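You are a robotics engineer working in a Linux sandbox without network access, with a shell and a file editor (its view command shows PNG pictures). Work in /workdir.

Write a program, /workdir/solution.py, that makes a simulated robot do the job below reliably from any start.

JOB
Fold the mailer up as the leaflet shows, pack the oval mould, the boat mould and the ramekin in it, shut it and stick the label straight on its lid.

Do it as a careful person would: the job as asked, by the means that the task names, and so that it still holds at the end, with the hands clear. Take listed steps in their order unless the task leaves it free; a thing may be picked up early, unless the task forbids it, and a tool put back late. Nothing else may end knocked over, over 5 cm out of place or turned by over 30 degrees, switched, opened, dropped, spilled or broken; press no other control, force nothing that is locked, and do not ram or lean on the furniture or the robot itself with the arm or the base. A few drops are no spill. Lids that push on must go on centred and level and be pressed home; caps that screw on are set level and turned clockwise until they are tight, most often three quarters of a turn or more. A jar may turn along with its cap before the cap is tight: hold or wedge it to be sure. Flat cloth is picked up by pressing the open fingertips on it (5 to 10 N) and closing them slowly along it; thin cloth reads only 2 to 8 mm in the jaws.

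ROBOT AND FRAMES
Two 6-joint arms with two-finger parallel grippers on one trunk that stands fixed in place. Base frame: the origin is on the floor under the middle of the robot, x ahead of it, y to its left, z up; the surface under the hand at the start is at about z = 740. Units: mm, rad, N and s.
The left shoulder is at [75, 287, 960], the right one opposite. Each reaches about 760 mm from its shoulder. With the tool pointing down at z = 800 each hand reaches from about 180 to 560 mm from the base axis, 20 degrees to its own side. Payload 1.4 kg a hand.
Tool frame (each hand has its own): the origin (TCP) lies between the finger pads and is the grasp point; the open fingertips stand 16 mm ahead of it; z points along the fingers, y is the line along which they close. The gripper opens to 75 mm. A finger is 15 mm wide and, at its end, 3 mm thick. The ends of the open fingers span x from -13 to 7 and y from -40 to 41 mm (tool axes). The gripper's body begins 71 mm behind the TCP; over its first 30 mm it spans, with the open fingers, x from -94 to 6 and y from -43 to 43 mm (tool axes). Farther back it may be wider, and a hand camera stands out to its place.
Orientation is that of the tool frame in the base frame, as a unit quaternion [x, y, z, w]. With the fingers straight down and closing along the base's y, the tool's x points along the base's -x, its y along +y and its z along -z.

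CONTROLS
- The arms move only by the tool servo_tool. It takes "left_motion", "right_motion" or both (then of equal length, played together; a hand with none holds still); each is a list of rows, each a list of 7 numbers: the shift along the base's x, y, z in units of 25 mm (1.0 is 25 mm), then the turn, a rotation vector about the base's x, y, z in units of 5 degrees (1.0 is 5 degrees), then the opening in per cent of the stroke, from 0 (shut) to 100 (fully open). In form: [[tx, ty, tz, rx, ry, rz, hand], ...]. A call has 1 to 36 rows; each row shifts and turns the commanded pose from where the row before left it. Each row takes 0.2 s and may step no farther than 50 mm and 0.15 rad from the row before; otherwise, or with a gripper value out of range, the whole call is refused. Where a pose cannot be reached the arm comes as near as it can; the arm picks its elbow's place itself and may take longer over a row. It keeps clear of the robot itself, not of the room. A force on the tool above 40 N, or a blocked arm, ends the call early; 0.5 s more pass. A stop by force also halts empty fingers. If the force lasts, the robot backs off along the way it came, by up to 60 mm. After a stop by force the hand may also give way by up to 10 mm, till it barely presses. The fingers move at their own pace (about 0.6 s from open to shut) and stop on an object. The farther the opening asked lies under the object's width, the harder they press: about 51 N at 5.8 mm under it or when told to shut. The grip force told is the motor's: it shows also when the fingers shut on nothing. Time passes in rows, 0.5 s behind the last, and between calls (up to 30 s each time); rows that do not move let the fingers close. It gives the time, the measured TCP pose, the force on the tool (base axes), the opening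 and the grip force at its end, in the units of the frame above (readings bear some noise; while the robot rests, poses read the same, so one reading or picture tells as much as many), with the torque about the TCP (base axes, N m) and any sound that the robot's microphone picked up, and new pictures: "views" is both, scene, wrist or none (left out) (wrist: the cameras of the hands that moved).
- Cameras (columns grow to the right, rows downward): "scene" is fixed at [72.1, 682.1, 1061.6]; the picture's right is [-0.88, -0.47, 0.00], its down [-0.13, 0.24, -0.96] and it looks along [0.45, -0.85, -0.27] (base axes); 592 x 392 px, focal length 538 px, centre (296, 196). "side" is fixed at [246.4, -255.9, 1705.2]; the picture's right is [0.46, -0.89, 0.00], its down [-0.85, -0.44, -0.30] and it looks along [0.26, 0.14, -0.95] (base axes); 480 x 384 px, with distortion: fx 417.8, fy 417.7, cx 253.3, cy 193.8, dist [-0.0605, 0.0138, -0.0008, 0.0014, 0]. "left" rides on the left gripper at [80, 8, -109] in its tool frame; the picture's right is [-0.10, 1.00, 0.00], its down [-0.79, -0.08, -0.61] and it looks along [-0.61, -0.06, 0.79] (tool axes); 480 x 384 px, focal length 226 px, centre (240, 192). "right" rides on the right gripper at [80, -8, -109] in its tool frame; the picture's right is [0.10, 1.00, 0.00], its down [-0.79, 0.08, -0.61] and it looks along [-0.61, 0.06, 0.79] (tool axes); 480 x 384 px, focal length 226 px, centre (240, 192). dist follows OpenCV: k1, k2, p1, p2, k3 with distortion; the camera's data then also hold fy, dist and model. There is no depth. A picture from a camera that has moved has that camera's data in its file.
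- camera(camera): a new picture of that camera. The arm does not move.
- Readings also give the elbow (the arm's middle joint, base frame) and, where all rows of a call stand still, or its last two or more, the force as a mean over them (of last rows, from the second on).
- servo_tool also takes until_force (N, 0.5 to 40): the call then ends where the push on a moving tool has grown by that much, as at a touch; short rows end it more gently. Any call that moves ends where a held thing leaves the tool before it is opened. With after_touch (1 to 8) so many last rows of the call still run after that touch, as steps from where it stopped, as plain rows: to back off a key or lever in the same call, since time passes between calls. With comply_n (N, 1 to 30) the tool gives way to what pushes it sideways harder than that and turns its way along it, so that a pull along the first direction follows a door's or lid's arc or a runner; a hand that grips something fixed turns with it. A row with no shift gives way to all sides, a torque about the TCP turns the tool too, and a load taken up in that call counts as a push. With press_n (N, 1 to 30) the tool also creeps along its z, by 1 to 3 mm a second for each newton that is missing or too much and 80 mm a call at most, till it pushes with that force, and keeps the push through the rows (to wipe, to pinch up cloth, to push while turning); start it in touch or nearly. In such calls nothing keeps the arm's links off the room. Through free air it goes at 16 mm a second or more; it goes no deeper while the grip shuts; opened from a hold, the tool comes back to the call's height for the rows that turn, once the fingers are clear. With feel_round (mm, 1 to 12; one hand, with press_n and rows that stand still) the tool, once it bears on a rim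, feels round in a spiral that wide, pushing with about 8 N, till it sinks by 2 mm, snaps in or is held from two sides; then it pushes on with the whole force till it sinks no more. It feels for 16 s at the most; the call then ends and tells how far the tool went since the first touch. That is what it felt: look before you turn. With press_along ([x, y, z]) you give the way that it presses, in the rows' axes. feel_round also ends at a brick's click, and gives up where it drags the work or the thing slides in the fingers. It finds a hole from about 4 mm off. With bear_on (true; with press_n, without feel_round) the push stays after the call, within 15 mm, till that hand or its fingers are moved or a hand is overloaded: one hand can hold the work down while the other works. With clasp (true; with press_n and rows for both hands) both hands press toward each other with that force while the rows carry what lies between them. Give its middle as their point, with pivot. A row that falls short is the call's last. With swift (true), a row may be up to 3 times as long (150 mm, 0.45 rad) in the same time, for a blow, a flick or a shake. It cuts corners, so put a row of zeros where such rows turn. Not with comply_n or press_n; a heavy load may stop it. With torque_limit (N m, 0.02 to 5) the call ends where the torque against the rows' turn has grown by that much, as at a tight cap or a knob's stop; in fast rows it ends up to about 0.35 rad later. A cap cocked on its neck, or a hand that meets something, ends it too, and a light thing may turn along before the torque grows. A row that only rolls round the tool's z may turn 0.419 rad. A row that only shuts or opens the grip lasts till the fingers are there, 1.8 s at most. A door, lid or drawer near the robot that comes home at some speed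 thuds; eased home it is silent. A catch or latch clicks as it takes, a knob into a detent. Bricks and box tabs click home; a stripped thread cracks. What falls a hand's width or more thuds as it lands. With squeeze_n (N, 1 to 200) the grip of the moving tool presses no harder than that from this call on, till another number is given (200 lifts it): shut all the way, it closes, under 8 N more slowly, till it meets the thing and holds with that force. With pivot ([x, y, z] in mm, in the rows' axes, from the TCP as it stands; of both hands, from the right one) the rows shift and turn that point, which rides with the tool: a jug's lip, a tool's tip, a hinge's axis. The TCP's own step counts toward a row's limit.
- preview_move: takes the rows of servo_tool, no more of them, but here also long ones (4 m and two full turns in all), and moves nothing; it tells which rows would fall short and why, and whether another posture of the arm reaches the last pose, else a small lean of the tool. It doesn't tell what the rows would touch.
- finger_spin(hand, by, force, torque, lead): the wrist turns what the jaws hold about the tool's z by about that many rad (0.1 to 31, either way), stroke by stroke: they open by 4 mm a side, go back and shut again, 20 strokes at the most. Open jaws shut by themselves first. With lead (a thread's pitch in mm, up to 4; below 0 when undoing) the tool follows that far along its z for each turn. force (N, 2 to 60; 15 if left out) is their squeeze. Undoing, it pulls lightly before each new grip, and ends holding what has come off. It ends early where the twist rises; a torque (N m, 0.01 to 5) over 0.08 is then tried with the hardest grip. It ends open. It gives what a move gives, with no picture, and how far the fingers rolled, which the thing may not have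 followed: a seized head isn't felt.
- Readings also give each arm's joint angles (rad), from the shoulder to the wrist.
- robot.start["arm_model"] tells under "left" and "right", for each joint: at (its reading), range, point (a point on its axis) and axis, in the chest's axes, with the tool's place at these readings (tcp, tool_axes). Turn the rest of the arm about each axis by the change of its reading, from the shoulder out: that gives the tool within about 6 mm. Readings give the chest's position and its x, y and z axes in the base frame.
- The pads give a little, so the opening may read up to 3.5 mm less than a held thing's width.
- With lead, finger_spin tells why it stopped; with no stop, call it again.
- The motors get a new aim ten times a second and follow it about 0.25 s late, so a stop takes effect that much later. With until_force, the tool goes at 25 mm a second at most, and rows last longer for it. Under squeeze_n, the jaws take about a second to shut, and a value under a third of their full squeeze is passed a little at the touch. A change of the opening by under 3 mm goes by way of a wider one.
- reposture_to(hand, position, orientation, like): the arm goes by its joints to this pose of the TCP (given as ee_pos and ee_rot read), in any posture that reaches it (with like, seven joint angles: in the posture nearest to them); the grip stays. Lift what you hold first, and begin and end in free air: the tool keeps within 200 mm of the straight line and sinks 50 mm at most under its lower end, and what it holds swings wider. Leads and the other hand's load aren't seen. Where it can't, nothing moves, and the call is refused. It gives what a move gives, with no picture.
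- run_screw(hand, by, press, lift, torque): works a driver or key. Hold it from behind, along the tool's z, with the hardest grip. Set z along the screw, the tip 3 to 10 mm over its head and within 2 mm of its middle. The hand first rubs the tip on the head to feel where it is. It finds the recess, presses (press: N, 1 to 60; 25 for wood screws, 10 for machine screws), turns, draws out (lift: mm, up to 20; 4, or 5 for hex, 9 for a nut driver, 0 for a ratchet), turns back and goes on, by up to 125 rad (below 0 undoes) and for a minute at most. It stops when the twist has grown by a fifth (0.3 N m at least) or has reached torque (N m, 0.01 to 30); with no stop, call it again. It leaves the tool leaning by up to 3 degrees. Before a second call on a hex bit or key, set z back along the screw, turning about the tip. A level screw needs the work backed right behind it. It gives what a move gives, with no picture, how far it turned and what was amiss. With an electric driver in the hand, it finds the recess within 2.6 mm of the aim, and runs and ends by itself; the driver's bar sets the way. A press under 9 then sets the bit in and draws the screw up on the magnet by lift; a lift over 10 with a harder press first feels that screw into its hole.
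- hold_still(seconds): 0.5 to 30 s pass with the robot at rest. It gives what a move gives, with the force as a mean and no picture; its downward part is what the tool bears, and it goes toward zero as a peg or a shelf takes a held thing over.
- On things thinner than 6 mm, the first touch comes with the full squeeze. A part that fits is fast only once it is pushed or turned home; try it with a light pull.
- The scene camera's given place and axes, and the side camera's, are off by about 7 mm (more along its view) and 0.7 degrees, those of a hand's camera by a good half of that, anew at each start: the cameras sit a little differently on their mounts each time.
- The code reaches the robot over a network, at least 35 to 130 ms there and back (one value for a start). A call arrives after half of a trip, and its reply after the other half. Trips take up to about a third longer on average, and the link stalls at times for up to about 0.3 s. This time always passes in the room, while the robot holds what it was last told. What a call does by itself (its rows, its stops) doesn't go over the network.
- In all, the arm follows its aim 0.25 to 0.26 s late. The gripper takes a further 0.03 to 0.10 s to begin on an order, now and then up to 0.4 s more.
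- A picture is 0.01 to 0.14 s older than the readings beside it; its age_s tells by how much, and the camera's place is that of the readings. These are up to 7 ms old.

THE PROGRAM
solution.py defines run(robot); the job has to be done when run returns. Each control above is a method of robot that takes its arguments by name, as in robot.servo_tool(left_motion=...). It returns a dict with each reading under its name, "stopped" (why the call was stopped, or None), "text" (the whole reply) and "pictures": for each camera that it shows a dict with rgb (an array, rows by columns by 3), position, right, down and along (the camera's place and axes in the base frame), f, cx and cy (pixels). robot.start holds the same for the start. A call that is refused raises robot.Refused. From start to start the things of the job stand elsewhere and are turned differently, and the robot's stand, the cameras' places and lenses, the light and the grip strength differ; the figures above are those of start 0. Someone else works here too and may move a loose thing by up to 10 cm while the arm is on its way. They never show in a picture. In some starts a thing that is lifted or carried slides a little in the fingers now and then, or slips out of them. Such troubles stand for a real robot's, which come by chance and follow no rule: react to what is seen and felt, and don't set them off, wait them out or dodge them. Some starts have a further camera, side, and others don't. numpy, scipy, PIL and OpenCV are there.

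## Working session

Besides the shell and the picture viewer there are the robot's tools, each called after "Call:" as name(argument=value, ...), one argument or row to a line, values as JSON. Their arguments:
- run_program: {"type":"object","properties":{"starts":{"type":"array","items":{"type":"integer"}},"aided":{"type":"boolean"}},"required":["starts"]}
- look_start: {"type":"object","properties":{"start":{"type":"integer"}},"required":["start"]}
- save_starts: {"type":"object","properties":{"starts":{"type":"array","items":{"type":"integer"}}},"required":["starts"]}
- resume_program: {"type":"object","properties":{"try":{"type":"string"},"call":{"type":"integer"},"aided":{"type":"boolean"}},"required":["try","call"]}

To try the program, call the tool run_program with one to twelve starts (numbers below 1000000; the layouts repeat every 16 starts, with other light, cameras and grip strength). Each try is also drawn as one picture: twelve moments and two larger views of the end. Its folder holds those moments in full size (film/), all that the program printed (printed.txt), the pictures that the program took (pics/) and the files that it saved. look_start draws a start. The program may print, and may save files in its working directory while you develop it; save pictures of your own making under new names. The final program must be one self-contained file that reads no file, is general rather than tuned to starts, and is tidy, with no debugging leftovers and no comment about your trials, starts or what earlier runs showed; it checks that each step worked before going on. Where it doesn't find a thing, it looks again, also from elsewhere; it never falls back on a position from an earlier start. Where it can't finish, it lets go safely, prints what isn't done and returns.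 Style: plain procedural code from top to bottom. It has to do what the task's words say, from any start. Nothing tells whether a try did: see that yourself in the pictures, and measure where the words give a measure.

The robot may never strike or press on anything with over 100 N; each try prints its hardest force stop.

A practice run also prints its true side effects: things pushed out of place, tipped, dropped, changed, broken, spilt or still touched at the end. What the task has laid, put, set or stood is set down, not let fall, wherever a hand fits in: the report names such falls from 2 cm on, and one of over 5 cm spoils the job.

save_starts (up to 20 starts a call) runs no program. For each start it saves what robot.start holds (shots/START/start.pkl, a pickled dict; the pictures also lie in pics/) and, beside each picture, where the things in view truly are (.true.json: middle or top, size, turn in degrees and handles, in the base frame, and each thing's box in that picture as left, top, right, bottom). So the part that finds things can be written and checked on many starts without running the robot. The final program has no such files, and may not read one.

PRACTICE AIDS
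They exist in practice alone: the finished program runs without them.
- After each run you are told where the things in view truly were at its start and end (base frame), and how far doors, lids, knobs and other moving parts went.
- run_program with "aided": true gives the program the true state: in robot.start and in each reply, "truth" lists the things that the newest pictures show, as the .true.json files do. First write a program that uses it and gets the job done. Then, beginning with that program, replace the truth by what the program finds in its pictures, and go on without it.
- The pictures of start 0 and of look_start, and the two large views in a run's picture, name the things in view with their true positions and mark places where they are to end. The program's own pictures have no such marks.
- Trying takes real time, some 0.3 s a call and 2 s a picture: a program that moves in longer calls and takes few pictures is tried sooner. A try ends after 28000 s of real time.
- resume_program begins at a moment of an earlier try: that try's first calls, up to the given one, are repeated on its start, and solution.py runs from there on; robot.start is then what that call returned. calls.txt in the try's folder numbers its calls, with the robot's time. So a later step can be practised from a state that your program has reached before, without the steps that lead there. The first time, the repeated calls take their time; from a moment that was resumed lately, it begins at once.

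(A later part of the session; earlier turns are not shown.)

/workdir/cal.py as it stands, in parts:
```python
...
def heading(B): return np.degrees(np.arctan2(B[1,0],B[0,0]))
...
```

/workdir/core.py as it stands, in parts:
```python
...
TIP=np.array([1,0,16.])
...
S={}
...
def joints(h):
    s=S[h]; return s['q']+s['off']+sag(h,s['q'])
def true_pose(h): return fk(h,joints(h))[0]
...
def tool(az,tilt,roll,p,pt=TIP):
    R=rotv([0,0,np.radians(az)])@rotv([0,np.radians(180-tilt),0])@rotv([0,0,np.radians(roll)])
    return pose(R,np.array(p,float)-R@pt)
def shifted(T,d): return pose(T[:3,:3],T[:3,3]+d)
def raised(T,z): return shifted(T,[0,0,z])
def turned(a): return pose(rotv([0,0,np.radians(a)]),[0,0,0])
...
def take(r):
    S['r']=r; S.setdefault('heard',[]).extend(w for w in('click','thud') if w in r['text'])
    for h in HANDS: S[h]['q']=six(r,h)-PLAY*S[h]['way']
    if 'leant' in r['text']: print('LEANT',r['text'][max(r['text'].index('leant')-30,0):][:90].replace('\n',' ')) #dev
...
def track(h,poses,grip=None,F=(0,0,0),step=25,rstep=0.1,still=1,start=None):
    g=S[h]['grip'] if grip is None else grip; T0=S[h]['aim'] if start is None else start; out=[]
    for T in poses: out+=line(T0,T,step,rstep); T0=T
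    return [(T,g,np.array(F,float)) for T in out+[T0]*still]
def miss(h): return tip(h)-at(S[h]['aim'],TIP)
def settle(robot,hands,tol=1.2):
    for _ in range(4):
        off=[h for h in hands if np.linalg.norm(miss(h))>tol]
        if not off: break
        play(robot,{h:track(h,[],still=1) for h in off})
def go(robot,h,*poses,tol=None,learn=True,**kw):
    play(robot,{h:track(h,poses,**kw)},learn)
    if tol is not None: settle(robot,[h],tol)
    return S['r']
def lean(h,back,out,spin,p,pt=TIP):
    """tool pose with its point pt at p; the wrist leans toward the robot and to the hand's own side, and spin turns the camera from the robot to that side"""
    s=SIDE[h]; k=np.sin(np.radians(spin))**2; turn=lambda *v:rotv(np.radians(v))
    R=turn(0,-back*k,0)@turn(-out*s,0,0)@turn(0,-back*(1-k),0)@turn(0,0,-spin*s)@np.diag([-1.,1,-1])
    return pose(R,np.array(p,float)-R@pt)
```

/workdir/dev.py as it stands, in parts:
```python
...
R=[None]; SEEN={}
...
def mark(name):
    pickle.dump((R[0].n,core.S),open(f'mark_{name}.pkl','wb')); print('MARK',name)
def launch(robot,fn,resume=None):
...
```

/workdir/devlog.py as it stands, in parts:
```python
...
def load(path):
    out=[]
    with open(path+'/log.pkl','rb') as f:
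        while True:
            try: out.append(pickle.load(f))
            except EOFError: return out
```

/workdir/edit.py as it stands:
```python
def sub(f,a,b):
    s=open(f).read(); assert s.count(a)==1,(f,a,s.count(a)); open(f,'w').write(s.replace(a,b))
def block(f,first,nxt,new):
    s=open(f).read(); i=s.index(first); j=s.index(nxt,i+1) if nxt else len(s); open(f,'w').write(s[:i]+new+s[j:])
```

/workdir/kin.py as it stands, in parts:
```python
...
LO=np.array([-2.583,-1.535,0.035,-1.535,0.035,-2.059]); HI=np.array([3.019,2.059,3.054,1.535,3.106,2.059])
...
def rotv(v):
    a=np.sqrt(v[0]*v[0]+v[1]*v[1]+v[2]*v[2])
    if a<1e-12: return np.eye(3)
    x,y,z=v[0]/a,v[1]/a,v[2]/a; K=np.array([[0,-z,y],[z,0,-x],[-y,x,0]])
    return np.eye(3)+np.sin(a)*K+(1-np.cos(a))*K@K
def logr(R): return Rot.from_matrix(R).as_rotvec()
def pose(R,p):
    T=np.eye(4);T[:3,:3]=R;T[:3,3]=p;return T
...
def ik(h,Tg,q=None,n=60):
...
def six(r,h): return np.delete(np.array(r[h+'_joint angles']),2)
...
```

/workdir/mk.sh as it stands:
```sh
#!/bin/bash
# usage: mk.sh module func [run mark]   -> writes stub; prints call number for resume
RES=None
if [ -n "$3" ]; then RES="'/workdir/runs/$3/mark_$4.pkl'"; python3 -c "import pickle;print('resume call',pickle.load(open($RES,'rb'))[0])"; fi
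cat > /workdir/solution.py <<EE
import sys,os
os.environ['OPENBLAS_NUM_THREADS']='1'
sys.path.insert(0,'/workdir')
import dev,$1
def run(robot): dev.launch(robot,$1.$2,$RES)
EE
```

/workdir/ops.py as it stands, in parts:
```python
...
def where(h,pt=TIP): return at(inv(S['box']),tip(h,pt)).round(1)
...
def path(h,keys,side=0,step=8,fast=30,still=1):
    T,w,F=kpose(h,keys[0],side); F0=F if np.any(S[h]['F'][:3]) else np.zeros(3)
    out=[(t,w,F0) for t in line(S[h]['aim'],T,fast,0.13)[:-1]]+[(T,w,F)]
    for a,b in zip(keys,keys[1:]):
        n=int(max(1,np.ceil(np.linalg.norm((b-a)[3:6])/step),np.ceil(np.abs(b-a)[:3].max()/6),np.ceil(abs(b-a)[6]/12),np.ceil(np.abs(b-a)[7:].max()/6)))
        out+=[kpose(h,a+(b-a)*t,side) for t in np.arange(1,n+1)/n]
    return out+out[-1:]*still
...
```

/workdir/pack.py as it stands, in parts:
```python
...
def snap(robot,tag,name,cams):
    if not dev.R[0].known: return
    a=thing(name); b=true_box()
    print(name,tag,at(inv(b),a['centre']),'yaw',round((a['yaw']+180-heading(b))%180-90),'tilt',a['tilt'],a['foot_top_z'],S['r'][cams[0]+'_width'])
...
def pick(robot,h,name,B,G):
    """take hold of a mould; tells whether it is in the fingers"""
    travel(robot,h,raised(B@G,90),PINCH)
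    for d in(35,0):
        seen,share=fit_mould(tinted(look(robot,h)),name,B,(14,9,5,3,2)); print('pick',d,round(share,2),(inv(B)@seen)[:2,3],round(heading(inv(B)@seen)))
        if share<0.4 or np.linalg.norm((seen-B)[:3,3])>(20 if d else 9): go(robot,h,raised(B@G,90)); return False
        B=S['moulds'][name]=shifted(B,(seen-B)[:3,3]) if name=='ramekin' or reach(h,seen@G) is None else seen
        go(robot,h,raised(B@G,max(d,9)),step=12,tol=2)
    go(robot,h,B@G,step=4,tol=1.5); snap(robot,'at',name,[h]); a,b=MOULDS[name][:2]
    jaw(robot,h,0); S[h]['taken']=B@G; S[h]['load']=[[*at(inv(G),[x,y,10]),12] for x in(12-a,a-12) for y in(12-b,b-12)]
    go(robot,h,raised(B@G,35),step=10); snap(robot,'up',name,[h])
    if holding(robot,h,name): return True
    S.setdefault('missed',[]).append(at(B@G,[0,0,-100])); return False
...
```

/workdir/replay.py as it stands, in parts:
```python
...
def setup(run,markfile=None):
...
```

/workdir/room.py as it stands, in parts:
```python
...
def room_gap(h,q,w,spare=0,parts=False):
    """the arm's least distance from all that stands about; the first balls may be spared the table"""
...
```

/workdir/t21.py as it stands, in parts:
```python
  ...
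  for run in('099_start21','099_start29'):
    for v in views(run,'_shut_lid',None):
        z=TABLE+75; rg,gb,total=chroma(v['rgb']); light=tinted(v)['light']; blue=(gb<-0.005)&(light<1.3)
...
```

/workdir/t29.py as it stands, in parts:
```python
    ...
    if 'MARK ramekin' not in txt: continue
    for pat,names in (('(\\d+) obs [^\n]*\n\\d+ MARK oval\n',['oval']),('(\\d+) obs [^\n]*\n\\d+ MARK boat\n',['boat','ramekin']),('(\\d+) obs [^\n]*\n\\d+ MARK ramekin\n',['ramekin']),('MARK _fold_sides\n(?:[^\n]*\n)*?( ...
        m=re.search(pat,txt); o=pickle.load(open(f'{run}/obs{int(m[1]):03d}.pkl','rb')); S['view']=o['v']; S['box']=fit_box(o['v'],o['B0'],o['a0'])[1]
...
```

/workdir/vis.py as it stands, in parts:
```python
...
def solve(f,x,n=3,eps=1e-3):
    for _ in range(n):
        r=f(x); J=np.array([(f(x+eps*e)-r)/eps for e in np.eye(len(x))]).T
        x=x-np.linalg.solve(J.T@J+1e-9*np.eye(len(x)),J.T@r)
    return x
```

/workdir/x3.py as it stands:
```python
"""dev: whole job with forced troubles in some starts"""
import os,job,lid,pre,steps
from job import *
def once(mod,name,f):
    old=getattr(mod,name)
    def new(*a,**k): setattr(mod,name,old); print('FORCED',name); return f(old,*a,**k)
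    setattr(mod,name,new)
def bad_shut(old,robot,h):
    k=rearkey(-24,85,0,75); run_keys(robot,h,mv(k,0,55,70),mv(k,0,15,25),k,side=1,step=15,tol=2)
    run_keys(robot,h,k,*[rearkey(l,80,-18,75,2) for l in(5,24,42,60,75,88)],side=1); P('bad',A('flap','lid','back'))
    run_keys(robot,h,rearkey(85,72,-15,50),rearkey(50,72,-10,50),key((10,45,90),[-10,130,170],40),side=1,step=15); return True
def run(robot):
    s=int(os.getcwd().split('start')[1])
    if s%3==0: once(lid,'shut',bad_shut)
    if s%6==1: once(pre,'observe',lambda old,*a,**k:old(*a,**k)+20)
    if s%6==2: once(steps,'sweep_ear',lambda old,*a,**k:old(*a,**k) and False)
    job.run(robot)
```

```bash
cd /workdir && cat > t43.py <<'EOF'
"""replay runs; collect per play(): caller, hand, rows, desired joints, way, band, result, joints at the next reply"""
import sys,os,pickle,builtins
os.environ['OPENBLAS_NUM_THREADS']='1'
run=sys.argv[1]; sys.path.insert(0,'/workdir'); d='/tmp/rp/'+run; os.makedirs(d,exist_ok=True); os.chdir(d)
import x3,core,replay,dev,numpy as np
from core import *
r=replay.setup(run); out=[]; old=core.play; pr=print; builtins.print=lambda *a,**k:None
def play(robot,tracks,*a,**k):
    f=sys._getframe(1); st=[]
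    while f and len(st)<4: st.append(f.f_code.co_name); f=f.f_back
    pre={h:(S[h]['band'].copy(),S[h]['way'].copy(),six(S['r'],h)) for h in tracks}; res=old(robot,tracks,*a,**k)
    for h in tracks:
        nx=next((e for e in robot.log[robot.i:robot.i+3] if h+'_joint angles' in e['r']),None); still=nx is not None and not np.any(np.array(nx['kw'].get(h+'_motion',[[0]*7]))[:,:6])
        out.append(dict(n=robot.n,st=st,h=h,rows=len(tracks[h]),band=pre[h][0],way0=pre[h][1],q0=pre[h][2],qd=S[h]['qd'].copy(),q=S[h]['q'].copy(),way=S[h]['way'].copy(),miss=miss(h),F=bool(np.any(S[h]['F'][:3])),qc=ik(h,S[h]['Tc'],S[h]['q'])[0],creep=np.array(nx['r'][h+'_ee_pos'])-res[h+'_ee_pos'] if still else None,dq=six(nx['r'],h)-six(res,h) if still else None))
    return res
for m in list(sys.modules.values()):
    if getattr(m,'play',None) is old: m.play=play
try: x3.run(r)
except replay.Done: pass
pickle.dump(out,open('plays.pkl','wb')); pr(run,r.n,len(r.log),len(out))
EOF
time (for s in 78 68 69 70 71 72; do echo 108_start$s; done | xargs -P2 -n1 python3 t43.py); cat > /tmp/a.py <<'EOF'
import pickle,numpy as np
np.set_printoptions(precision=2,suppress=True,linewidth=220); D=np.degrees
for o in pickle.load(open('/tmp/rp/108_start78/plays.pkl','rb')):
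    if 486<o['n']<501: print(o['n'],o['st'][0],o['rows'],'miss',o['miss'].round(1),'way',o['way'].astype(int),'short',D(o['qd']-o['q']),'lead',D(o['qc']-o['q']),'dq',None if o['dq'] is None else D(o['dq']))
EOF
python3 /tmp/a.py
```

```text
108_start78 518 519 395
108_start68 723 724 577
108_start69 768 769 618
108_start70 690 691 542
108_start71 744 745 600
108_start72 838 839 669
487 travel 11 miss [ 1.8 -0.4  3.1] way [-1  1  1 -1 -1 -1] short [-0.02  0.36 -0.01  0.2   0.25  0.29] lead [-0.56  2.04  0.35 -0.81 -0.89 -0.55] dq [-0.11  0.    0.29 -0.11  0.    0.  ]
490 go 6 miss [ 1.6 -0.5 -0.3] way [-1  1  1 -1  1 -1] short [-0.05 -0.13  0.15  0.27  0.14  0.03] lead [-0.6   1.77  0.5  -0.62  1.08 -0.64] dq [-0.11  0.    0.    0.    0.    0.06]
493 go 4 miss [ 0.2  0.2 -1.2] way [ 1  1 -1 -1  1 -1] short [ 0.05 -0.27  0.22 -0.02  0.11  0.04] lead [ 0.44  1.55 -1.24 -0.75  1.13 -0.62] dq None
494 go 4 miss [0.3 0.2 2.6] way [ 1  1  1 -1  1 -1] short [ 0.    0.5  -0.38  0.14  0.    0.  ] lead [ 0.42  2.15  0.06 -0.6   1.09 -0.63] dq None
495 settle 1 miss [-0.4  0.1  1.6] way [ 1  1 -1  1  1 -1] short [ 0.    0.38 -0.42  0.12  0.    0.  ] lead [ 0.42  2.34 -1.73  1.1   1.09 -0.63] dq None
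496 settle 1 miss [-1.8 -0.2 -0.6] way [ 1  1 -1  1  1 -1] short [ 0.    0.09 -0.4  -0.11  0.    0.  ] lead [ 0.42  2.27 -1.96  0.93  1.09 -0.63] dq None
497 settle 1 miss [-2.  -0.3 -2. ] way [ 1  1 -1  1  1 -1] short [ 0.   -0.14 -0.29  0.    0.    0.  ] lead [ 0.42  2.09 -2.09  1.05  1.09 -0.63] dq None
498 settle 1 miss [ 2.9 -0.2  1.4] way [ 1 -1 -1  1  1 -1] short [-0.11 -0.22  0.8  -0.17  0.    0.  ] lead [ 0.3  -1.83 -1.18  0.87  1.09 -0.63] dq [ 0.   -0.69  0.11 -0.4   0.11  0.  ]
500 go 5 miss [ 0.2  1.4 -2.9] way [-1 -1 -1  1  1 -1] short [ 0.12 -0.25 -0.13  0.44 -0.11  0.  ] lead [-0.46 -2.   -1.76  1.48  0.97 -0.63] dq [ 0.   -0.11  0.   -0.11  0.    0.  ]
real	1m39.963s
user	3m14.475s
sys	0m1.486s
```

```bash
cd /workdir && cat > /tmp/a.py <<'EOF'
import pickle,glob,collections,numpy as np
np.set_printoptions(precision=1,suppress=True,linewidth=220); D=np.degrees; N=np.linalg.norm
st=collections.defaultdict(list); cre=[]
for f in sorted(glob.glob('/tmp/rp/*/plays.pkl')):
    P=pickle.load(open(f,'rb'))
    for i,o in enumerate(P[:-6]):
        if o['creep'] is not None and not o['F']: cre.append((o['rows'],N(o['creep'])))
        if o['st'][0]!='settle' and P[i+1]['st'][0]=='settle':
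            seq=[o]
            for p in P[i+1:]:
                if p['st'][0]!='settle': break
                seq.append(p)
            if len({p['h'] for p in seq})==1: st[len(seq)-1].append([N(p['miss']) for p in seq])
        if 'pick' in o['st'][:3] and 'pick' in P[i+1]['st'][:3] and 'pick' not in P[i+2]['st'][:3]: print(f[12:19],o['n'],o['h'][0],o['st'][0],'miss',o['miss'],o['way'].astype(int),'creep',o['creep'])
for k in sorted(st): a=np.array(st[k]); print(k,len(a),np.median(a,0),np.percentile(a,90,0),a.max(0))
c=np.array(cre); print(np.percentile(c[c[:,0]==1,1],[50,90,99]),np.percentile(c[c[:,0]>1,1],[50,90,99]))
EOF
python3 /tmp/a.py
```

```text
start68 57 l settle miss [ 0.6 -0.2 -1.2] [ 1 -1  1 -1  1  1] creep [-0.6  0.1 -0.3]
start68 80 l go miss [-0.3  0.8 -0.1] [-1  1  1 -1  1  1] creep [0.1 0.  0. ]
start68 417 r go miss [-0.1  0.7  0. ] [-1  1  1 -1 -1  1] creep [0.4 0.7 0.1]
start68 468 l settle miss [ 0.5 -0.6  0.2] [ 1 -1  1  1 -1  1] creep [-1.  -0.4  0.7]
start68 504 l go miss [-0.8 -0.1 -1.2] [ 1  1  1 -1  1  1] creep [ 0.   0.2 -0.1]
start69 51 l settle miss [0.1 0.3 0.5] [ 1  1  1 -1  1  1] creep [ 0.  -0.1 -0.2]
start69 71 l go miss [-0.5  0.1 -0.9] [-1  1  1 -1 -1  1] creep [ 0.1 -0.2 -0.4]
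start69 398 r settle miss [-0.2  1.4 -0.1] [-1  1 -1 -1  1  1] creep [ 1.9 -4.1  0.5]
start69 441 l go miss [-1.   0.7  0.3] [-1  1  1 -1  1  1] creep [ 1.8 -0.4  0.5]
start69 479 l settle miss [-0.5 -0.6 -0.4] [-1  1  1  1 -1  1] creep [-2.1 -0.4 -0.5]
start70 57 l settle miss [ 0.4 -0.6  0.6] [-1  1  1 -1  1  1] creep [ 0.   0.3 -0.2]
start70 357 r go miss [ 0.9 -1.   0.7] [ 1  1  1 -1  1  1] creep [-0.2 -0.1 -0.1]
start70 376 r go miss [ 0.6 -0.1  0.9] [ 1  1  1 -1  1  1] creep [ 0.2 -0.1 -0.3]
start70 415 l go miss [ 0.  -0.2 -0.4] [-1  1  1 -1  1  1] creep [ 0.   0.2 -0.2]
start70 435 l settle miss [-0.7 -1.  -0.2] [-1  1 -1  1  1  1] creep [0.6 1.6 0.4]
start70 473 l go miss [ 0.5  0.3 -0.4] [ 1  1  1 -1  1  1] creep [ 0.   0.3 -0.2]
start71 55 l go miss [-0.4  0.1 -0.3] [ 1  1  1 -1  1  1] creep [0.9 0.4 0.1]
start71 75 l go miss [-0.6  0.5 -0.5] [ 1  1  1 -1  1  1] creep [0.1 0.2 0.1]
start71 402 r settle miss [ 0.9 -0.4  0.4] [ 1  1  1 -1  1  1] creep [0.8 0.1 0.2]
start71 448 l settle miss [ 0.9 -0.6 -0.1] [ 1  1 -1  1  1  1] creep [0.1 0.5 0.2]
start71 467 l settle miss [-0.3  0.9  0.7] [ 1  1 -1 -1  1  1] creep [ 1.  -0.5  0.1]
start71 504 l go miss [-1.1  0.5  0.7] [ 1  1  1 -1  1  1] creep [ 0.3  0.  -0.2]
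start72 54 l go miss [-0.1  0.3  0.1] [-1  1  1 -1  1 -1] creep [1.1 1.8 0.3]
start72 419 r go miss [-1.   0.3  0.8] [-1  1  1 -1  1  1] creep [-0.4 -0.8  0.4]
start72 443 r settle miss [ 2.8 -1.4  1. ] [ 1 -1  1 -1 -1  1] creep [0.1 0.5 0.2]
start72 488 l settle miss [ 0.3 -0.3 -0.5] [-1  1  1 -1  1  1] creep [ 1.4 -0.3  0.5]
start72 524 l settle miss [-1.  -0.2  0.3] [-1  1  1 -1  1  1] creep [ 0.   0.4 -0.1]
start78 54 l go miss [0.1 0.6 0.5] [ 1  1  1 -1  1  1] creep [ 0.4 -0.3  0. ]
start78 80 l settle miss [-0.2 -0.6  2.7] [ 1 -1  1 -1 -1 -1] creep [0.9 0.1 2.6]
start78 407 r settle miss [-0.6 -0.2 -0.7] [-1  1  1 -1  1  1] creep [ 2.  -0.9  0.4]
start78 428 r settle miss [-0.1 -0.3 -1. ] [ 1 -1  1 -1 -1 -1] creep [-0.2  0.7  0.5]
start78 476 l go miss [-1.1  0.1 -0.2] [ 1  1  1 -1  1  1] creep [ 0.7  0.3 -0.1]
start78 498 l settle miss [ 2.9 -0.2  1.4] [ 1 -1 -1  1  1 -1] creep [2.8 0.8 4.4]
1 79 [3.  1.3] [4.6 2. ] [8.7 3. ]
2 55 [3.5 3.2 1.2] [5.9 4.9 1.9] [7.5 6.7 3. ]
3 32 [3.8 2.8 2.6 1.3] [5.  4.7 3.6 2.1] [9.4 5.8 4.9 3. ]
4 55 [3.3 3.2 2.6 2.7 1.8] [5.5 5.3 4.5 4.4 4.2] [32.8 34.1 37.  34.5 34.3]
[ 0.7  4.5 10.5] [0.3 1.9 4. ]
```

```bash
cd /workdir && cat > x4.py <<'EOF'
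import os,itertools
from job import *
SLIP=np.radians([0.12,0.35,0.35,0.25,0.2,0.3])
def onward(h):
    q=joints(h); T,P,A=fk(h,q); J=np.r_[np.cross(A,at(T,TIP)-P).T,40*A.T]; want=np.r_[-miss(h),40*logr(S[h]['aim'][:3,:3]@T[:3,:3].T)]; ways=[]
    for use in np.ndindex(*[2]*6):
        d=np.linalg.solve((J*use).T@(J*use)+900*np.eye(6),(J*use).T@want)
        ways.append((np.sum((J@d-want)**2)+np.sum((J*SLIP*np.where(d*S[h]['way']>0,0.2,1)*use)**2),d))
    return fk(h,q+min(ways,key=lambda w:w[0])[1])[0]
def settle2(robot,hands,tol,mode):
    count={h:0 for h in hands}
    for _ in range(4):
        aims={h:S[h]['aim'] for h in hands if np.linalg.norm(miss(h))>tol}
        if not aims: break
        play(robot,{h:[(onward(h) if mode[0]=='B' else T,S[h]['grip'],np.zeros(3))]*int(mode[1]) for h,T in aims.items()})
        for h,T in aims.items(): S[h]['aim']=T; count[h]+=1
    return count
def run(robot):
    s=int(os.getcwd().split('start')[1]); rng=np.random.default_rng(s//4); mode=['A1','A3','B2','B3'][s%4]
    for i in range(22):
        T={h:lean(h,rng.uniform(0,36),rng.uniform(0,40),rng.choice([0,90]),[rng.uniform(340,500),SIDE[h]*rng.uniform(130,230),rng.uniform(850,900)]) for h in HANDS}
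        play(robot,{h:track(h,[raised(T[h],40)],20,step=35,rstep=0.13) for h in HANDS}); play(robot,{h:track(h,[T[h]],step=12) for h in HANDS}); first={h:np.linalg.norm(miss(h)) for h in HANDS}
        n=settle2(robot,HANDS,1.5,mode); take(robot.hold_still(seconds=0.8))
        for h in HANDS: print('RES',mode,first[h],n[h],np.linalg.norm(miss(h)),np.degrees(np.linalg.norm(logr(S[h]['aim'][:3,:3]@true_pose(h)[:3,:3].T))))
EOF
./mk.sh x4 run
```

```text
(no output)
```

Call:
run_program(
  starts=[0,1,2,3],
  aided=true,
)

```text
start 0: the simulator could not run this start; take another

start 1: the simulator could not run this start; take another

start 2: the simulator could not run this start; take another

start 3: the simulator could not run this start; take another
```

```bash
cd /workdir && cat > t44.py <<'EOF'
import sys,glob,numpy as np,collections
np.set_printoptions(precision=2,suppress=True); R=collections.defaultdict(list)
for f in glob.glob(f'runs/{sys.argv[1]}_*/out.txt'):
    for l in open(f):
        w=l.split()
        if w[1:2]==['RES']: R[w[2]].append(list(map(float,w[3:])))
for m in sorted(R): a=np.array(R[m]); print(m,len(a),'first',np.percentile(a[:,0],[50,90]),'calls',a[:,1].mean().round(2),'final',np.percentile(a[:,2],[50,75,90,95,100]),'rot',np.percentile(a[:,3],[50,100]))
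EOF
python3 t44.py 109; grep -c 'UNREACH\|STOP' runs/109_*/out.txt
```

```text
A1 28 first [1.36 2.93] calls 1.18 final [1.25 1.5  1.9  2.06 2.17] rot [0.26 0.54]
A3 24 first [1.97 3.05] calls 1.29 final [1.15 1.36 1.66 1.77 2.17] rot [0.25 0.48]
B2 26 first [1.69 3.27] calls 1.54 final [1.2  1.63 2.74 3.02 3.14] rot [0.44 2.41]
B3 28 first [1.41 2.46] calls 0.89 final [1.2  1.52 1.73 1.85 2.17] rot [0.31 3.02]
runs/109_start0/out.txt:0
runs/109_start1/out.txt:0
runs/109_start2/out.txt:0
runs/109_start3/out.txt:0
```

```bash
cd /workdir && ls -la runs/109_start0; tail -n 4 runs/109_start*/out.txt | cut -c1-200; free -m; df -h /tmp | tail -1; ps aux --sort=-rss | head -5 | cut -c1-150
```

```text
total 2684
drwxr-xr-x   4 agent agent    4096 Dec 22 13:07 .
drwxr-xr-x 192 agent agent    4096 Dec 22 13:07 ..
drwxr-xr-x   2 agent agent    4096 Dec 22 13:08 .link
-rw-r--r--   1 agent agent 2720879 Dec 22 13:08 log.pkl
-rw-r--r--   1 agent agent    1935 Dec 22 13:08 out.txt
drwxr-xr-x   2 agent agent    4096 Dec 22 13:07 pics
-rw-r--r--   1 agent agent       0 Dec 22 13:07 printed.txt
-rw-r--r--   1 agent agent     143 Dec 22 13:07 solution.py
==> runs/109_start0/out.txt <==
64 RES A1 1.4522271207265445 2 1.1652897278477585 0.25492293834043744
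64 RES A1 4.048484748775901 3 1.511938150453535 0.35585634214011586
67 RES A1 1.4102459358105788 0 1.1131681709403645 0.3994788371014522
67 RES A1 0.7114250790039894 0 0.7114250790039894 0.143296414547167

==> runs/109_start1/out.txt <==
56 RES A3 2.0417401437726443 2 0.9954185562960024 0.38819402472130016
56 RES A3 1.1515675797426472 1 1.717983241266048 0.30481918529639523
59 RES A3 0.7805546284859313 0 0.7805546284859313 0.2044118054399457
59 RES A3 1.1252450689049374 0 1.5354917207406351 0.2898070392680695

==> runs/109_start2/out.txt <==
64 RES B2 1.6053492803758396 1 1.0478384085393746 0.1394270977538672
64 RES B2 2.6820839604350435 3 2.3782228599251427 1.8716337073700737
67 RES B2 0.29295795441702344 0 0.29295795441702344 0.04693983534875007
67 RES B2 1.2852292396795664 0 1.512234946139987 0.38035913294937046

==> runs/109_start3/out.txt <==
57 RES B3 2.2004210298172935 1 1.4534920860631098 0.5454259785173213
57 RES B3 0.47235899999840525 0 1.334647354489681 0.655614382518502
61 RES B3 1.9835618685368026 1 1.3426282667644307 0.5162559076316722
61 RES B3 0.8616671191377666 0 0.776204122945526 0.1417495908759997
               total        used        free      shared  buff/cache   available
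Mem:            3984         374        2856          13        1011        3610
Swap:              0           0           0
/dev/vda        252G   33G   49G  41% /
USER       PID %CPU %MEM    VSZ   RSS TTY      STAT START   TIME COMMAND
root         1  1.1  0.3  66772 13976 ?        S<Ll 12:19   0:33 /process_api --firecracker-init --addr 0.0.0.0:2024 --max-ws-buffer-size 32768 --bloc
agent     2253  0.0  0.1   5864  4832 ?        Ss   12:23   0:00 bash /dev/fd/3
agent     5160  0.0  0.1   7112  4236 ?        R    13:08   0:00 ps aux --sort=-rss
```

```bash
cd /workdir && du -sh runs /tmp/rp /tmp runs/108_start68 runs/108_start68/log.pkl runs/108_start68/pics 2>/dev/null; du -sh runs/108_start68/* | sort -h | tail -5; df -h . /tmp
```

```text
31G	runs
520M	/tmp/rp
23M	/tmp
68M	runs/108_start68/mark_boat.pkl
68M	runs/108_start68/mark_label.pkl
68M	runs/108_start68/mark_oval.pkl
68M	runs/108_start68/mark_ramekin.pkl
68M	runs/108_start68/mark_shut.pkl
Filesystem      Size  Used Avail Use% Mounted on
/dev/vda        252G   33G   49G  41% /
/dev/vda        252G   33G   49G  41% /
```

```bash
cd /workdir && cat > /tmp/e.py <<'EOF'
import glob,pickle,os
from edit import sub,block
for f in glob.glob('runs/*/mark_*.pkl'):
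    if any(k in f for k in('_shut_lid','mark_cal','_fold_sides','_fold_wings')):
        n,s=pickle.load(open(f,'rb')); s['views']=[]; s.pop('view',0); pickle.dump((n,s),open(f,'wb'))
    else: os.remove(f)
sub('dev.py',"pickle.dump((R[0].n,core.S),","pickle.dump((R[0].n,{k:v for k,v in core.S.items() if k not in('views','view')}),")
sub('core.py',"play(robot,{h:track(h,[],still=1) for h in off})","play(robot,{h:track(h,[],still=3) for h in off})")
sub('pack.py',"""    go(robot,h,B@G,step=4,tol=1.5); snap(robot,'at',name,[h]); a,b=MOULDS[name][:2]""","""    for tol in(1.6,1.8,2.1,2.5):
        go(robot,h,raised(B@G,9),B@G,step=3,still=3); print('near',miss(h))
        if np.linalg.norm(miss(h))<tol: break
    snap(robot,'at',name,[h]); a,b=MOULDS[name][:2]""")
EOF
PYTHONPATH=. python3 /tmp/e.py; rm -rf /tmp/rp/*/obs*; df -h . | tail -1; cat > t45.py <<'EOF'
import glob,pickle
from job import *
def pp(B,x,z,az,y=0):
    Rm=rotv([0,np.radians(36),0])@tool(az,90,-90,[0,0,0])[:3,:3]; return B@pose(Rm,np.array([x,y,z])-Rm@TIP)
import kin
HI0=HI.copy(); LO0=LO.copy(); kin.HI+=0.5; kin.LO-=0.5
def marg(T):
    q=ik(R,T,[0.3,0.4,1.0,0.7,1.57,1.4])[0]; q2=ik(R,T,[0.3,0.4,1.0,0.7,1.57,-1.4]); q=q2[0] if q2[1]<1 else q
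    r=q-S[R]['off']; m=np.degrees(np.minimum(HI0-r,r-LO0)); return f'{m.min():4.0f}j{m.argmin()+1}',q
for f in sorted(glob.glob('runs/108*/mark__shut_lid.pkl')):
    S.clear(); S.update(pickle.load(open(f,'rb'))[1]); B=S['box']
    arc=lambda B,a,az:raised(pp(B@shifted(np.eye(4),[0,-17.5,61]),26-57*cs(a)[0],57*cs(a)[1]+6,az),14*(a>30))
    print(f[14:16],B[:2,3].round(),round(heading(B)),np.degrees(S[R]['off']).round(),'| az',*[marg(arc(B,38,az))[0] for az in(-20,-30,-40)],'| low',marg(arc(B,4,-30))[0],'| x+20',marg(arc(shifted(B,[20,0,0]),38,-30))[0],'y-20',marg(arc(shifted(B,[0,-20,0]),38,-30))[0],'turn+8',marg(arc(B@turned(8),38,-30))[0],'| feeder',*[(marg(pp(S['label'],-29,4,az))[0],round(room_gap(R,marg(pp(S['label'],-29,4,az))[1],0,6,True)['wall'])) for az in(-20,-30)])
print(np.degrees(marg(arc(B,38,-30))[1]))
EOF
python3 t45.py
```

```text
/dev/vda        252G  7.8G   74G  10% /
68 [378.  -6.] -1 [-2. -0.  0.  1. -2.  0.] | az   31j5   17j4  -10j4 | low   22j4 | x+20   20j4 y-20   23j4 turn+8   28j5 | feeder ('  33j6', 66) ('  36j6', 93)
69 [388. -62.] -1 [-0. -1.  2. -1.  1.  3.] | az   33j5   31j5    9j4 | low   31j5 | x+20   30j5 y-20   30j5 turn+8   30j5 | feeder ('  41j5', 162) ('  33j5', 162)
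70 [385. -49.] -3 [-1. -0.  1.  1. -0. -4.] | az   32j5   26j4    2j4 | low   31j5 | x+20   28j4 y-20   30j5 turn+8   29j5 | feeder ('  20j6', 70) ('  23j6', 95)
71 [381.  35.] -2 [ 0. -1.  1. -3.  1.  3.] | az   25j4   -5j4  -19j4 | low    1j4 | x+20   -5j4 y-20    4j4 turn+8   18j4 | feeder ('  26j6', 116) ('  29j6', 143)
72 [381. -56.] -1 [-0. -1.  2. -1. -0.  1.] | az   32j5   30j5    6j4 | low   30j5 | x+20   29j5 y-20   30j5 turn+8   29j5 | feeder ('  11j3', 80) ('  13j3', 105)
73 [385. -57.] -1 [-1. -1.  2.  1. -2.  5.] | az   31j5   29j5    9j4 | low   29j5 | x+20   28j5 y-20   28j5 turn+8   28j5 | feeder ('  34j6', 120) ('  38j6', 138)
74 [406.  -4.] -1 [-2.  0.  0.  0. -2.  0.] | az   30j5   18j4  -18j4 | low   23j4 | x+20   20j4 y-20   24j4 turn+8   27j5 | feeder ('  25j6', 33) ('  28j6', 60)
75 [397.   2.] -2 [-2. -0.  0. -0. -2.  1.] | az   30j5   13j4  -24j4 | low   17j4 | x+20   14j4 y-20   19j4 turn+8   28j5 | feeder ('  33j6', 38) ('  37j6', 65)
76 [376.   3.] 1 [ 2. -0.  1. -2. -1. -1.] | az   32j5   17j4  -12j4 | low   22j4 | x+20   19j4 y-20   23j4 turn+8   29j5 | feeder ('  27j6', 15) ('  30j6', 41)
77 [388.  18.] 0 [ 1. -1.  3. -4. -0. -1.] | az   31j5    8j4  -24j4 | low   13j4 | x+20   10j4 y-20   15j4 turn+8   28j4 | feeder ('  19j3', 28) ('  22j3', 53)
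79 [387.  43.] 2 [ 2. -1.  1.  0.  2.  1.] | az   35j5    6j4  -15j4 | low   12j4 | x+20    7j4 y-20   14j4 turn+8   29j4 | feeder ('  18j3', 130) ('  25j3', 157)
[ 66.2  69.5  44.7  82.3 146.8  -1.3]
```

```bash
cd /workdir && cat > t46.py <<'EOF'
"""jumps of things between consecutive replies, far from both hands"""
import sys,glob,devlog,numpy as np
for d in sorted(glob.glob(f'runs/{sys.argv[1]}_*')):
    last={}; out=[]
    for e in devlog.load(d):
        r=e['r']
        if 'left_ee_pos' in r: hands=np.array([r['left_ee_pos'],r['right_ee_pos']])
        for a in r.get('truth') or []:
            n=a['name']
            if n in('mailer','oval mould','boat mould','ramekin','label'):
                c=np.array(a['centre']); near=np.linalg.norm(hands-c,axis=1).min()
                if n in last and np.linalg.norm(c-last[n][0])>15 and min(near,last[n][1])>(170 if n=='mailer' else 50): out.append(f"{last[n][2]}-{e['n']} {n} {np.linalg.norm(c-last[n][0]):.0f} near{near:.0f}")
                last[n]=(c,near,e['n'])
    print(d[5:],' | '.join(out))
EOF
python3 t46.py 108; grep -h ' obs ' runs/108_*/out.txt | awk '{print $4}' | sort -n | head -8 | tr '\n' ' '; grep -h 'felt\| over \[\| strip' runs/108_*/out.txt | grep -v yaw | sed 's/@.*//' | cut -c1-70 | paste - - - - | head -20
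```

```text
108_start68 684-685 label 46 near53 | 693-694 label 384 near56 | 694-695 label 34 near56 | 704-705 label 22 near54
108_start69 48-49 ramekin 53 near65
108_start70 
108_start71 
108_start72 
108_start73 496-497 ramekin 58 near94 | 699-700 label 43 near56 | 708-709 label 400 near54 | 709-710 label 32 near54 | 717-718 label 24 near52
108_start74 642-643 label 54 near58 | 643-644 label 47 near58 | 652-653 label 334 near62 | 653-654 label 30 near60 | 663-664 label 22 near58
108_start75 
108_start76 704-705 label 31 near50
108_start77 
108_start78 
108_start79 438-439 boat mould 65 near89
0.42 0.43 0.44 0.45 0.48 0.49 0.5 0.5 333 over [-8.  39.  61.1] [-5.3 37.4 61.8] Linner=12 Louter=88 Ltop=87	375 over [-8.  39.  61.1] [-6.4 38.1 61.7] Rfear=89 Rinner=11 Router=8	607 felt [ 2.4 83.  53.9] lid=-2 	612 over [-1.2 87.7 75.3] 10.1  
613 strip [-1.3 82.3 60.5] 10.5  	614 strip [-7.  83.7 54.2] [1.2, 2.8, 25.5]  	620 MARK strip	297 over [-8.  39.  61.1] [-5.1 36.1 63. ] Linner=12 Louter=88 Ltop=85
347 over [-8.  39.  61.1] [-8.6 38.7 60.4] Rinner=11 Router=90 Rtop=86	594 felt [ 5.4 80.9 56.2] Lwing=97 lid=-3 	598 over [-0.3 87.9 74.9] 9.9 Lwing=92 	599 strip [-2.4 79.9 59.1] 9.8 Lfear=90 
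600 strip [-6.9 81.7 52.7] [0.0, 4.8, 27.0]  	605 MARK strip	639 felt [-11.6  82.9  54.3] Lwing=99 back=91 flap=55 lid=44 	644 over [-15.   88.9  74. ] 8.9 Lwing=92 
645 strip [-28.4  99.   29.1] 8.9  	655 felt [-13.4  82.9  52.2] Lwing=100 	657 over [-13.7  88.9  74.9] 9.9 Lwing=92 	658 strip [-16.8  84.2  58.7] 10.7  
659 strip [-21.5  85.8  51.2] [0.9, 2.6, 26.8]  	664 MARK strip	273 over [-8.  39.  61.1] [-6.7 36.8 62.1] Linner=12 Louter=89 Ltop=85	321 over [-8.  39.  61.1] [-7.  38.4 60.9] Rinner=12 Router=88 Rtop=88
576 felt [ 1.  83.  53.6] lid=-2 	581 over [ 1.  88.4 74.7] 10.1  	582 strip [-1.9 82.5 60.7] 10.8 Linner=89 Ltop=90 	583 strip [-7.1 86.  51.6] [0.5, 3.3, 26.8] Linner=85 Louter=90 Ltop=9
588 MARK strip	320 over [-8.  39.  61.1] [-7.2 38.1 61.6] Linner=11 Louter=88 Ltop=88	363 over [-8.  39.  61.1] [-7.6 37.2 63.6] Rinner=12 Router=89 Rtop=85	622 felt [-1.7 84.5 52. ] lid=-3 
626 over [-0.2 88.  74.8] 9.6  	627 strip [-0.1 82.7 60.9] 10.4 Linner=85 Ltop=94 	628 strip [-4.4 82.8 56.1] [0.0, 1.6, 26.1]  	633 MARK strip
296 over [-8.  39.  61.1] [-6.1 36.5 61.3] Linner=12 Louter=88 Ltop=85	382 over [-8.  39.  61.1] [-7.5 38.8 59.7] Rfear=89 Rinner=11 Router=8	649 felt [ 4.2 81.6 55. ] lid=-4 	654 over [-0.5 88.  75.5] 9.7  
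655 strip [ 2.2 82.3 59.1] 10.7 Lfear=90 	656 strip [ -6.6 112.9   5.1] [2.0, 0.6, 12.1] Linner=87 Ltop=92 	667 felt [ 3.4 81.7 54.8]  	672 over [ 1.9 87.2 76.4] 10.1  
673 strip [-2.6 82.3 58.2] 10.4  	674 strip [-7.5 84.5 50.9] [0.9, 3.7, 26.1] Linner=85 Ltop=94 	679 MARK strip	717 felt [-11.7  82.7  53.1] Lwing=100 back=91 flap=59 lid=20 
722 over [-15.2  88.5  74.4] 10.1 Lwing=92 	723 strip [-14.   83.5  58.7] 10.7  	724 strip [-19.2  84.9  52.2] [0.0, 0.5, 25.3]  	729 MARK strip
337 over [-8.  39.  61.1] [-6.5 37.1 61.7] Linner=11 Louter=90 Ltop=87	380 over [-8.  39.  61.1] [-9.  37.4 59.9] Rfear=90 Rinner=11 Router=9	630 felt [ 3.7 82.2 54.4] lid=-3 	633 over [-0.  88.7 75.1] 10.0  
634 strip [-1.9 81.6 60.4] 10.2 Linner=88 Ltop=92 	635 strip [-6.1 83.6 53.4] [-0.2, 3.1, 24.9] Linner=85 Ltop=94 	640 MARK strip	311 over [-8.  39.  61.1] [-7.  41.7 53.6] Linner=11 Louter=90 Ltop=97
353 over [-8.  39.  61.1] [-6.  36.4 63.1] Rinner=12 Router=90 Rtop=85	575 felt [ 6.2 83.  55.5] Lwing=94 lid=1 	580 over [-1.7 88.2 74.8] 10.2  	581 strip [-1.3 82.4 60.7] 10.7 Lfear=90 Lwing=92 
582 strip [-5.1 84.8 54.3] [0.6, 4.7, 25.7] Lbear=90 	587 MARK strip	269 over [-8.  39.  61.1] [-7.1 38.3 59.8] Linner=11 Louter=90 Ltop=86	315 over [-8.  39.  61.1] [-6.2 38.  61.1] Rfear=90 Rinner=11 Router=9
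612 felt [ 0.8 82.2 52.3] back=90 	617 over [-0.4 88.7 75.4] 8.6  	618 strip [-0.5 84.1 60.7] 9.2  	619 strip [-3.7 85.  56.8] [2.2, -0.1, 26.1]  
624 MARK strip	667 felt [-13.8  82.7  49.7] Lwing=103 back=91 flap=56 lid=43 	670 over [-14.2  88.1  75.2] 9.9 Lwing=94 	671 strip [-13.3  83.3  60.9] 10.7  
672 strip [-17.4  84.6  55.4] [0.3, -0.3, 25.1]  	677 MARK strip	323 over [-8.  39.  61.1] [-8.5 37.2 62.1] Linner=11 Louter=89 Ltop=86	371 over [-8.  39.  61.1] [-6.7 39.1 61.5] Rfear=90 Rinner=11 Router=9
```

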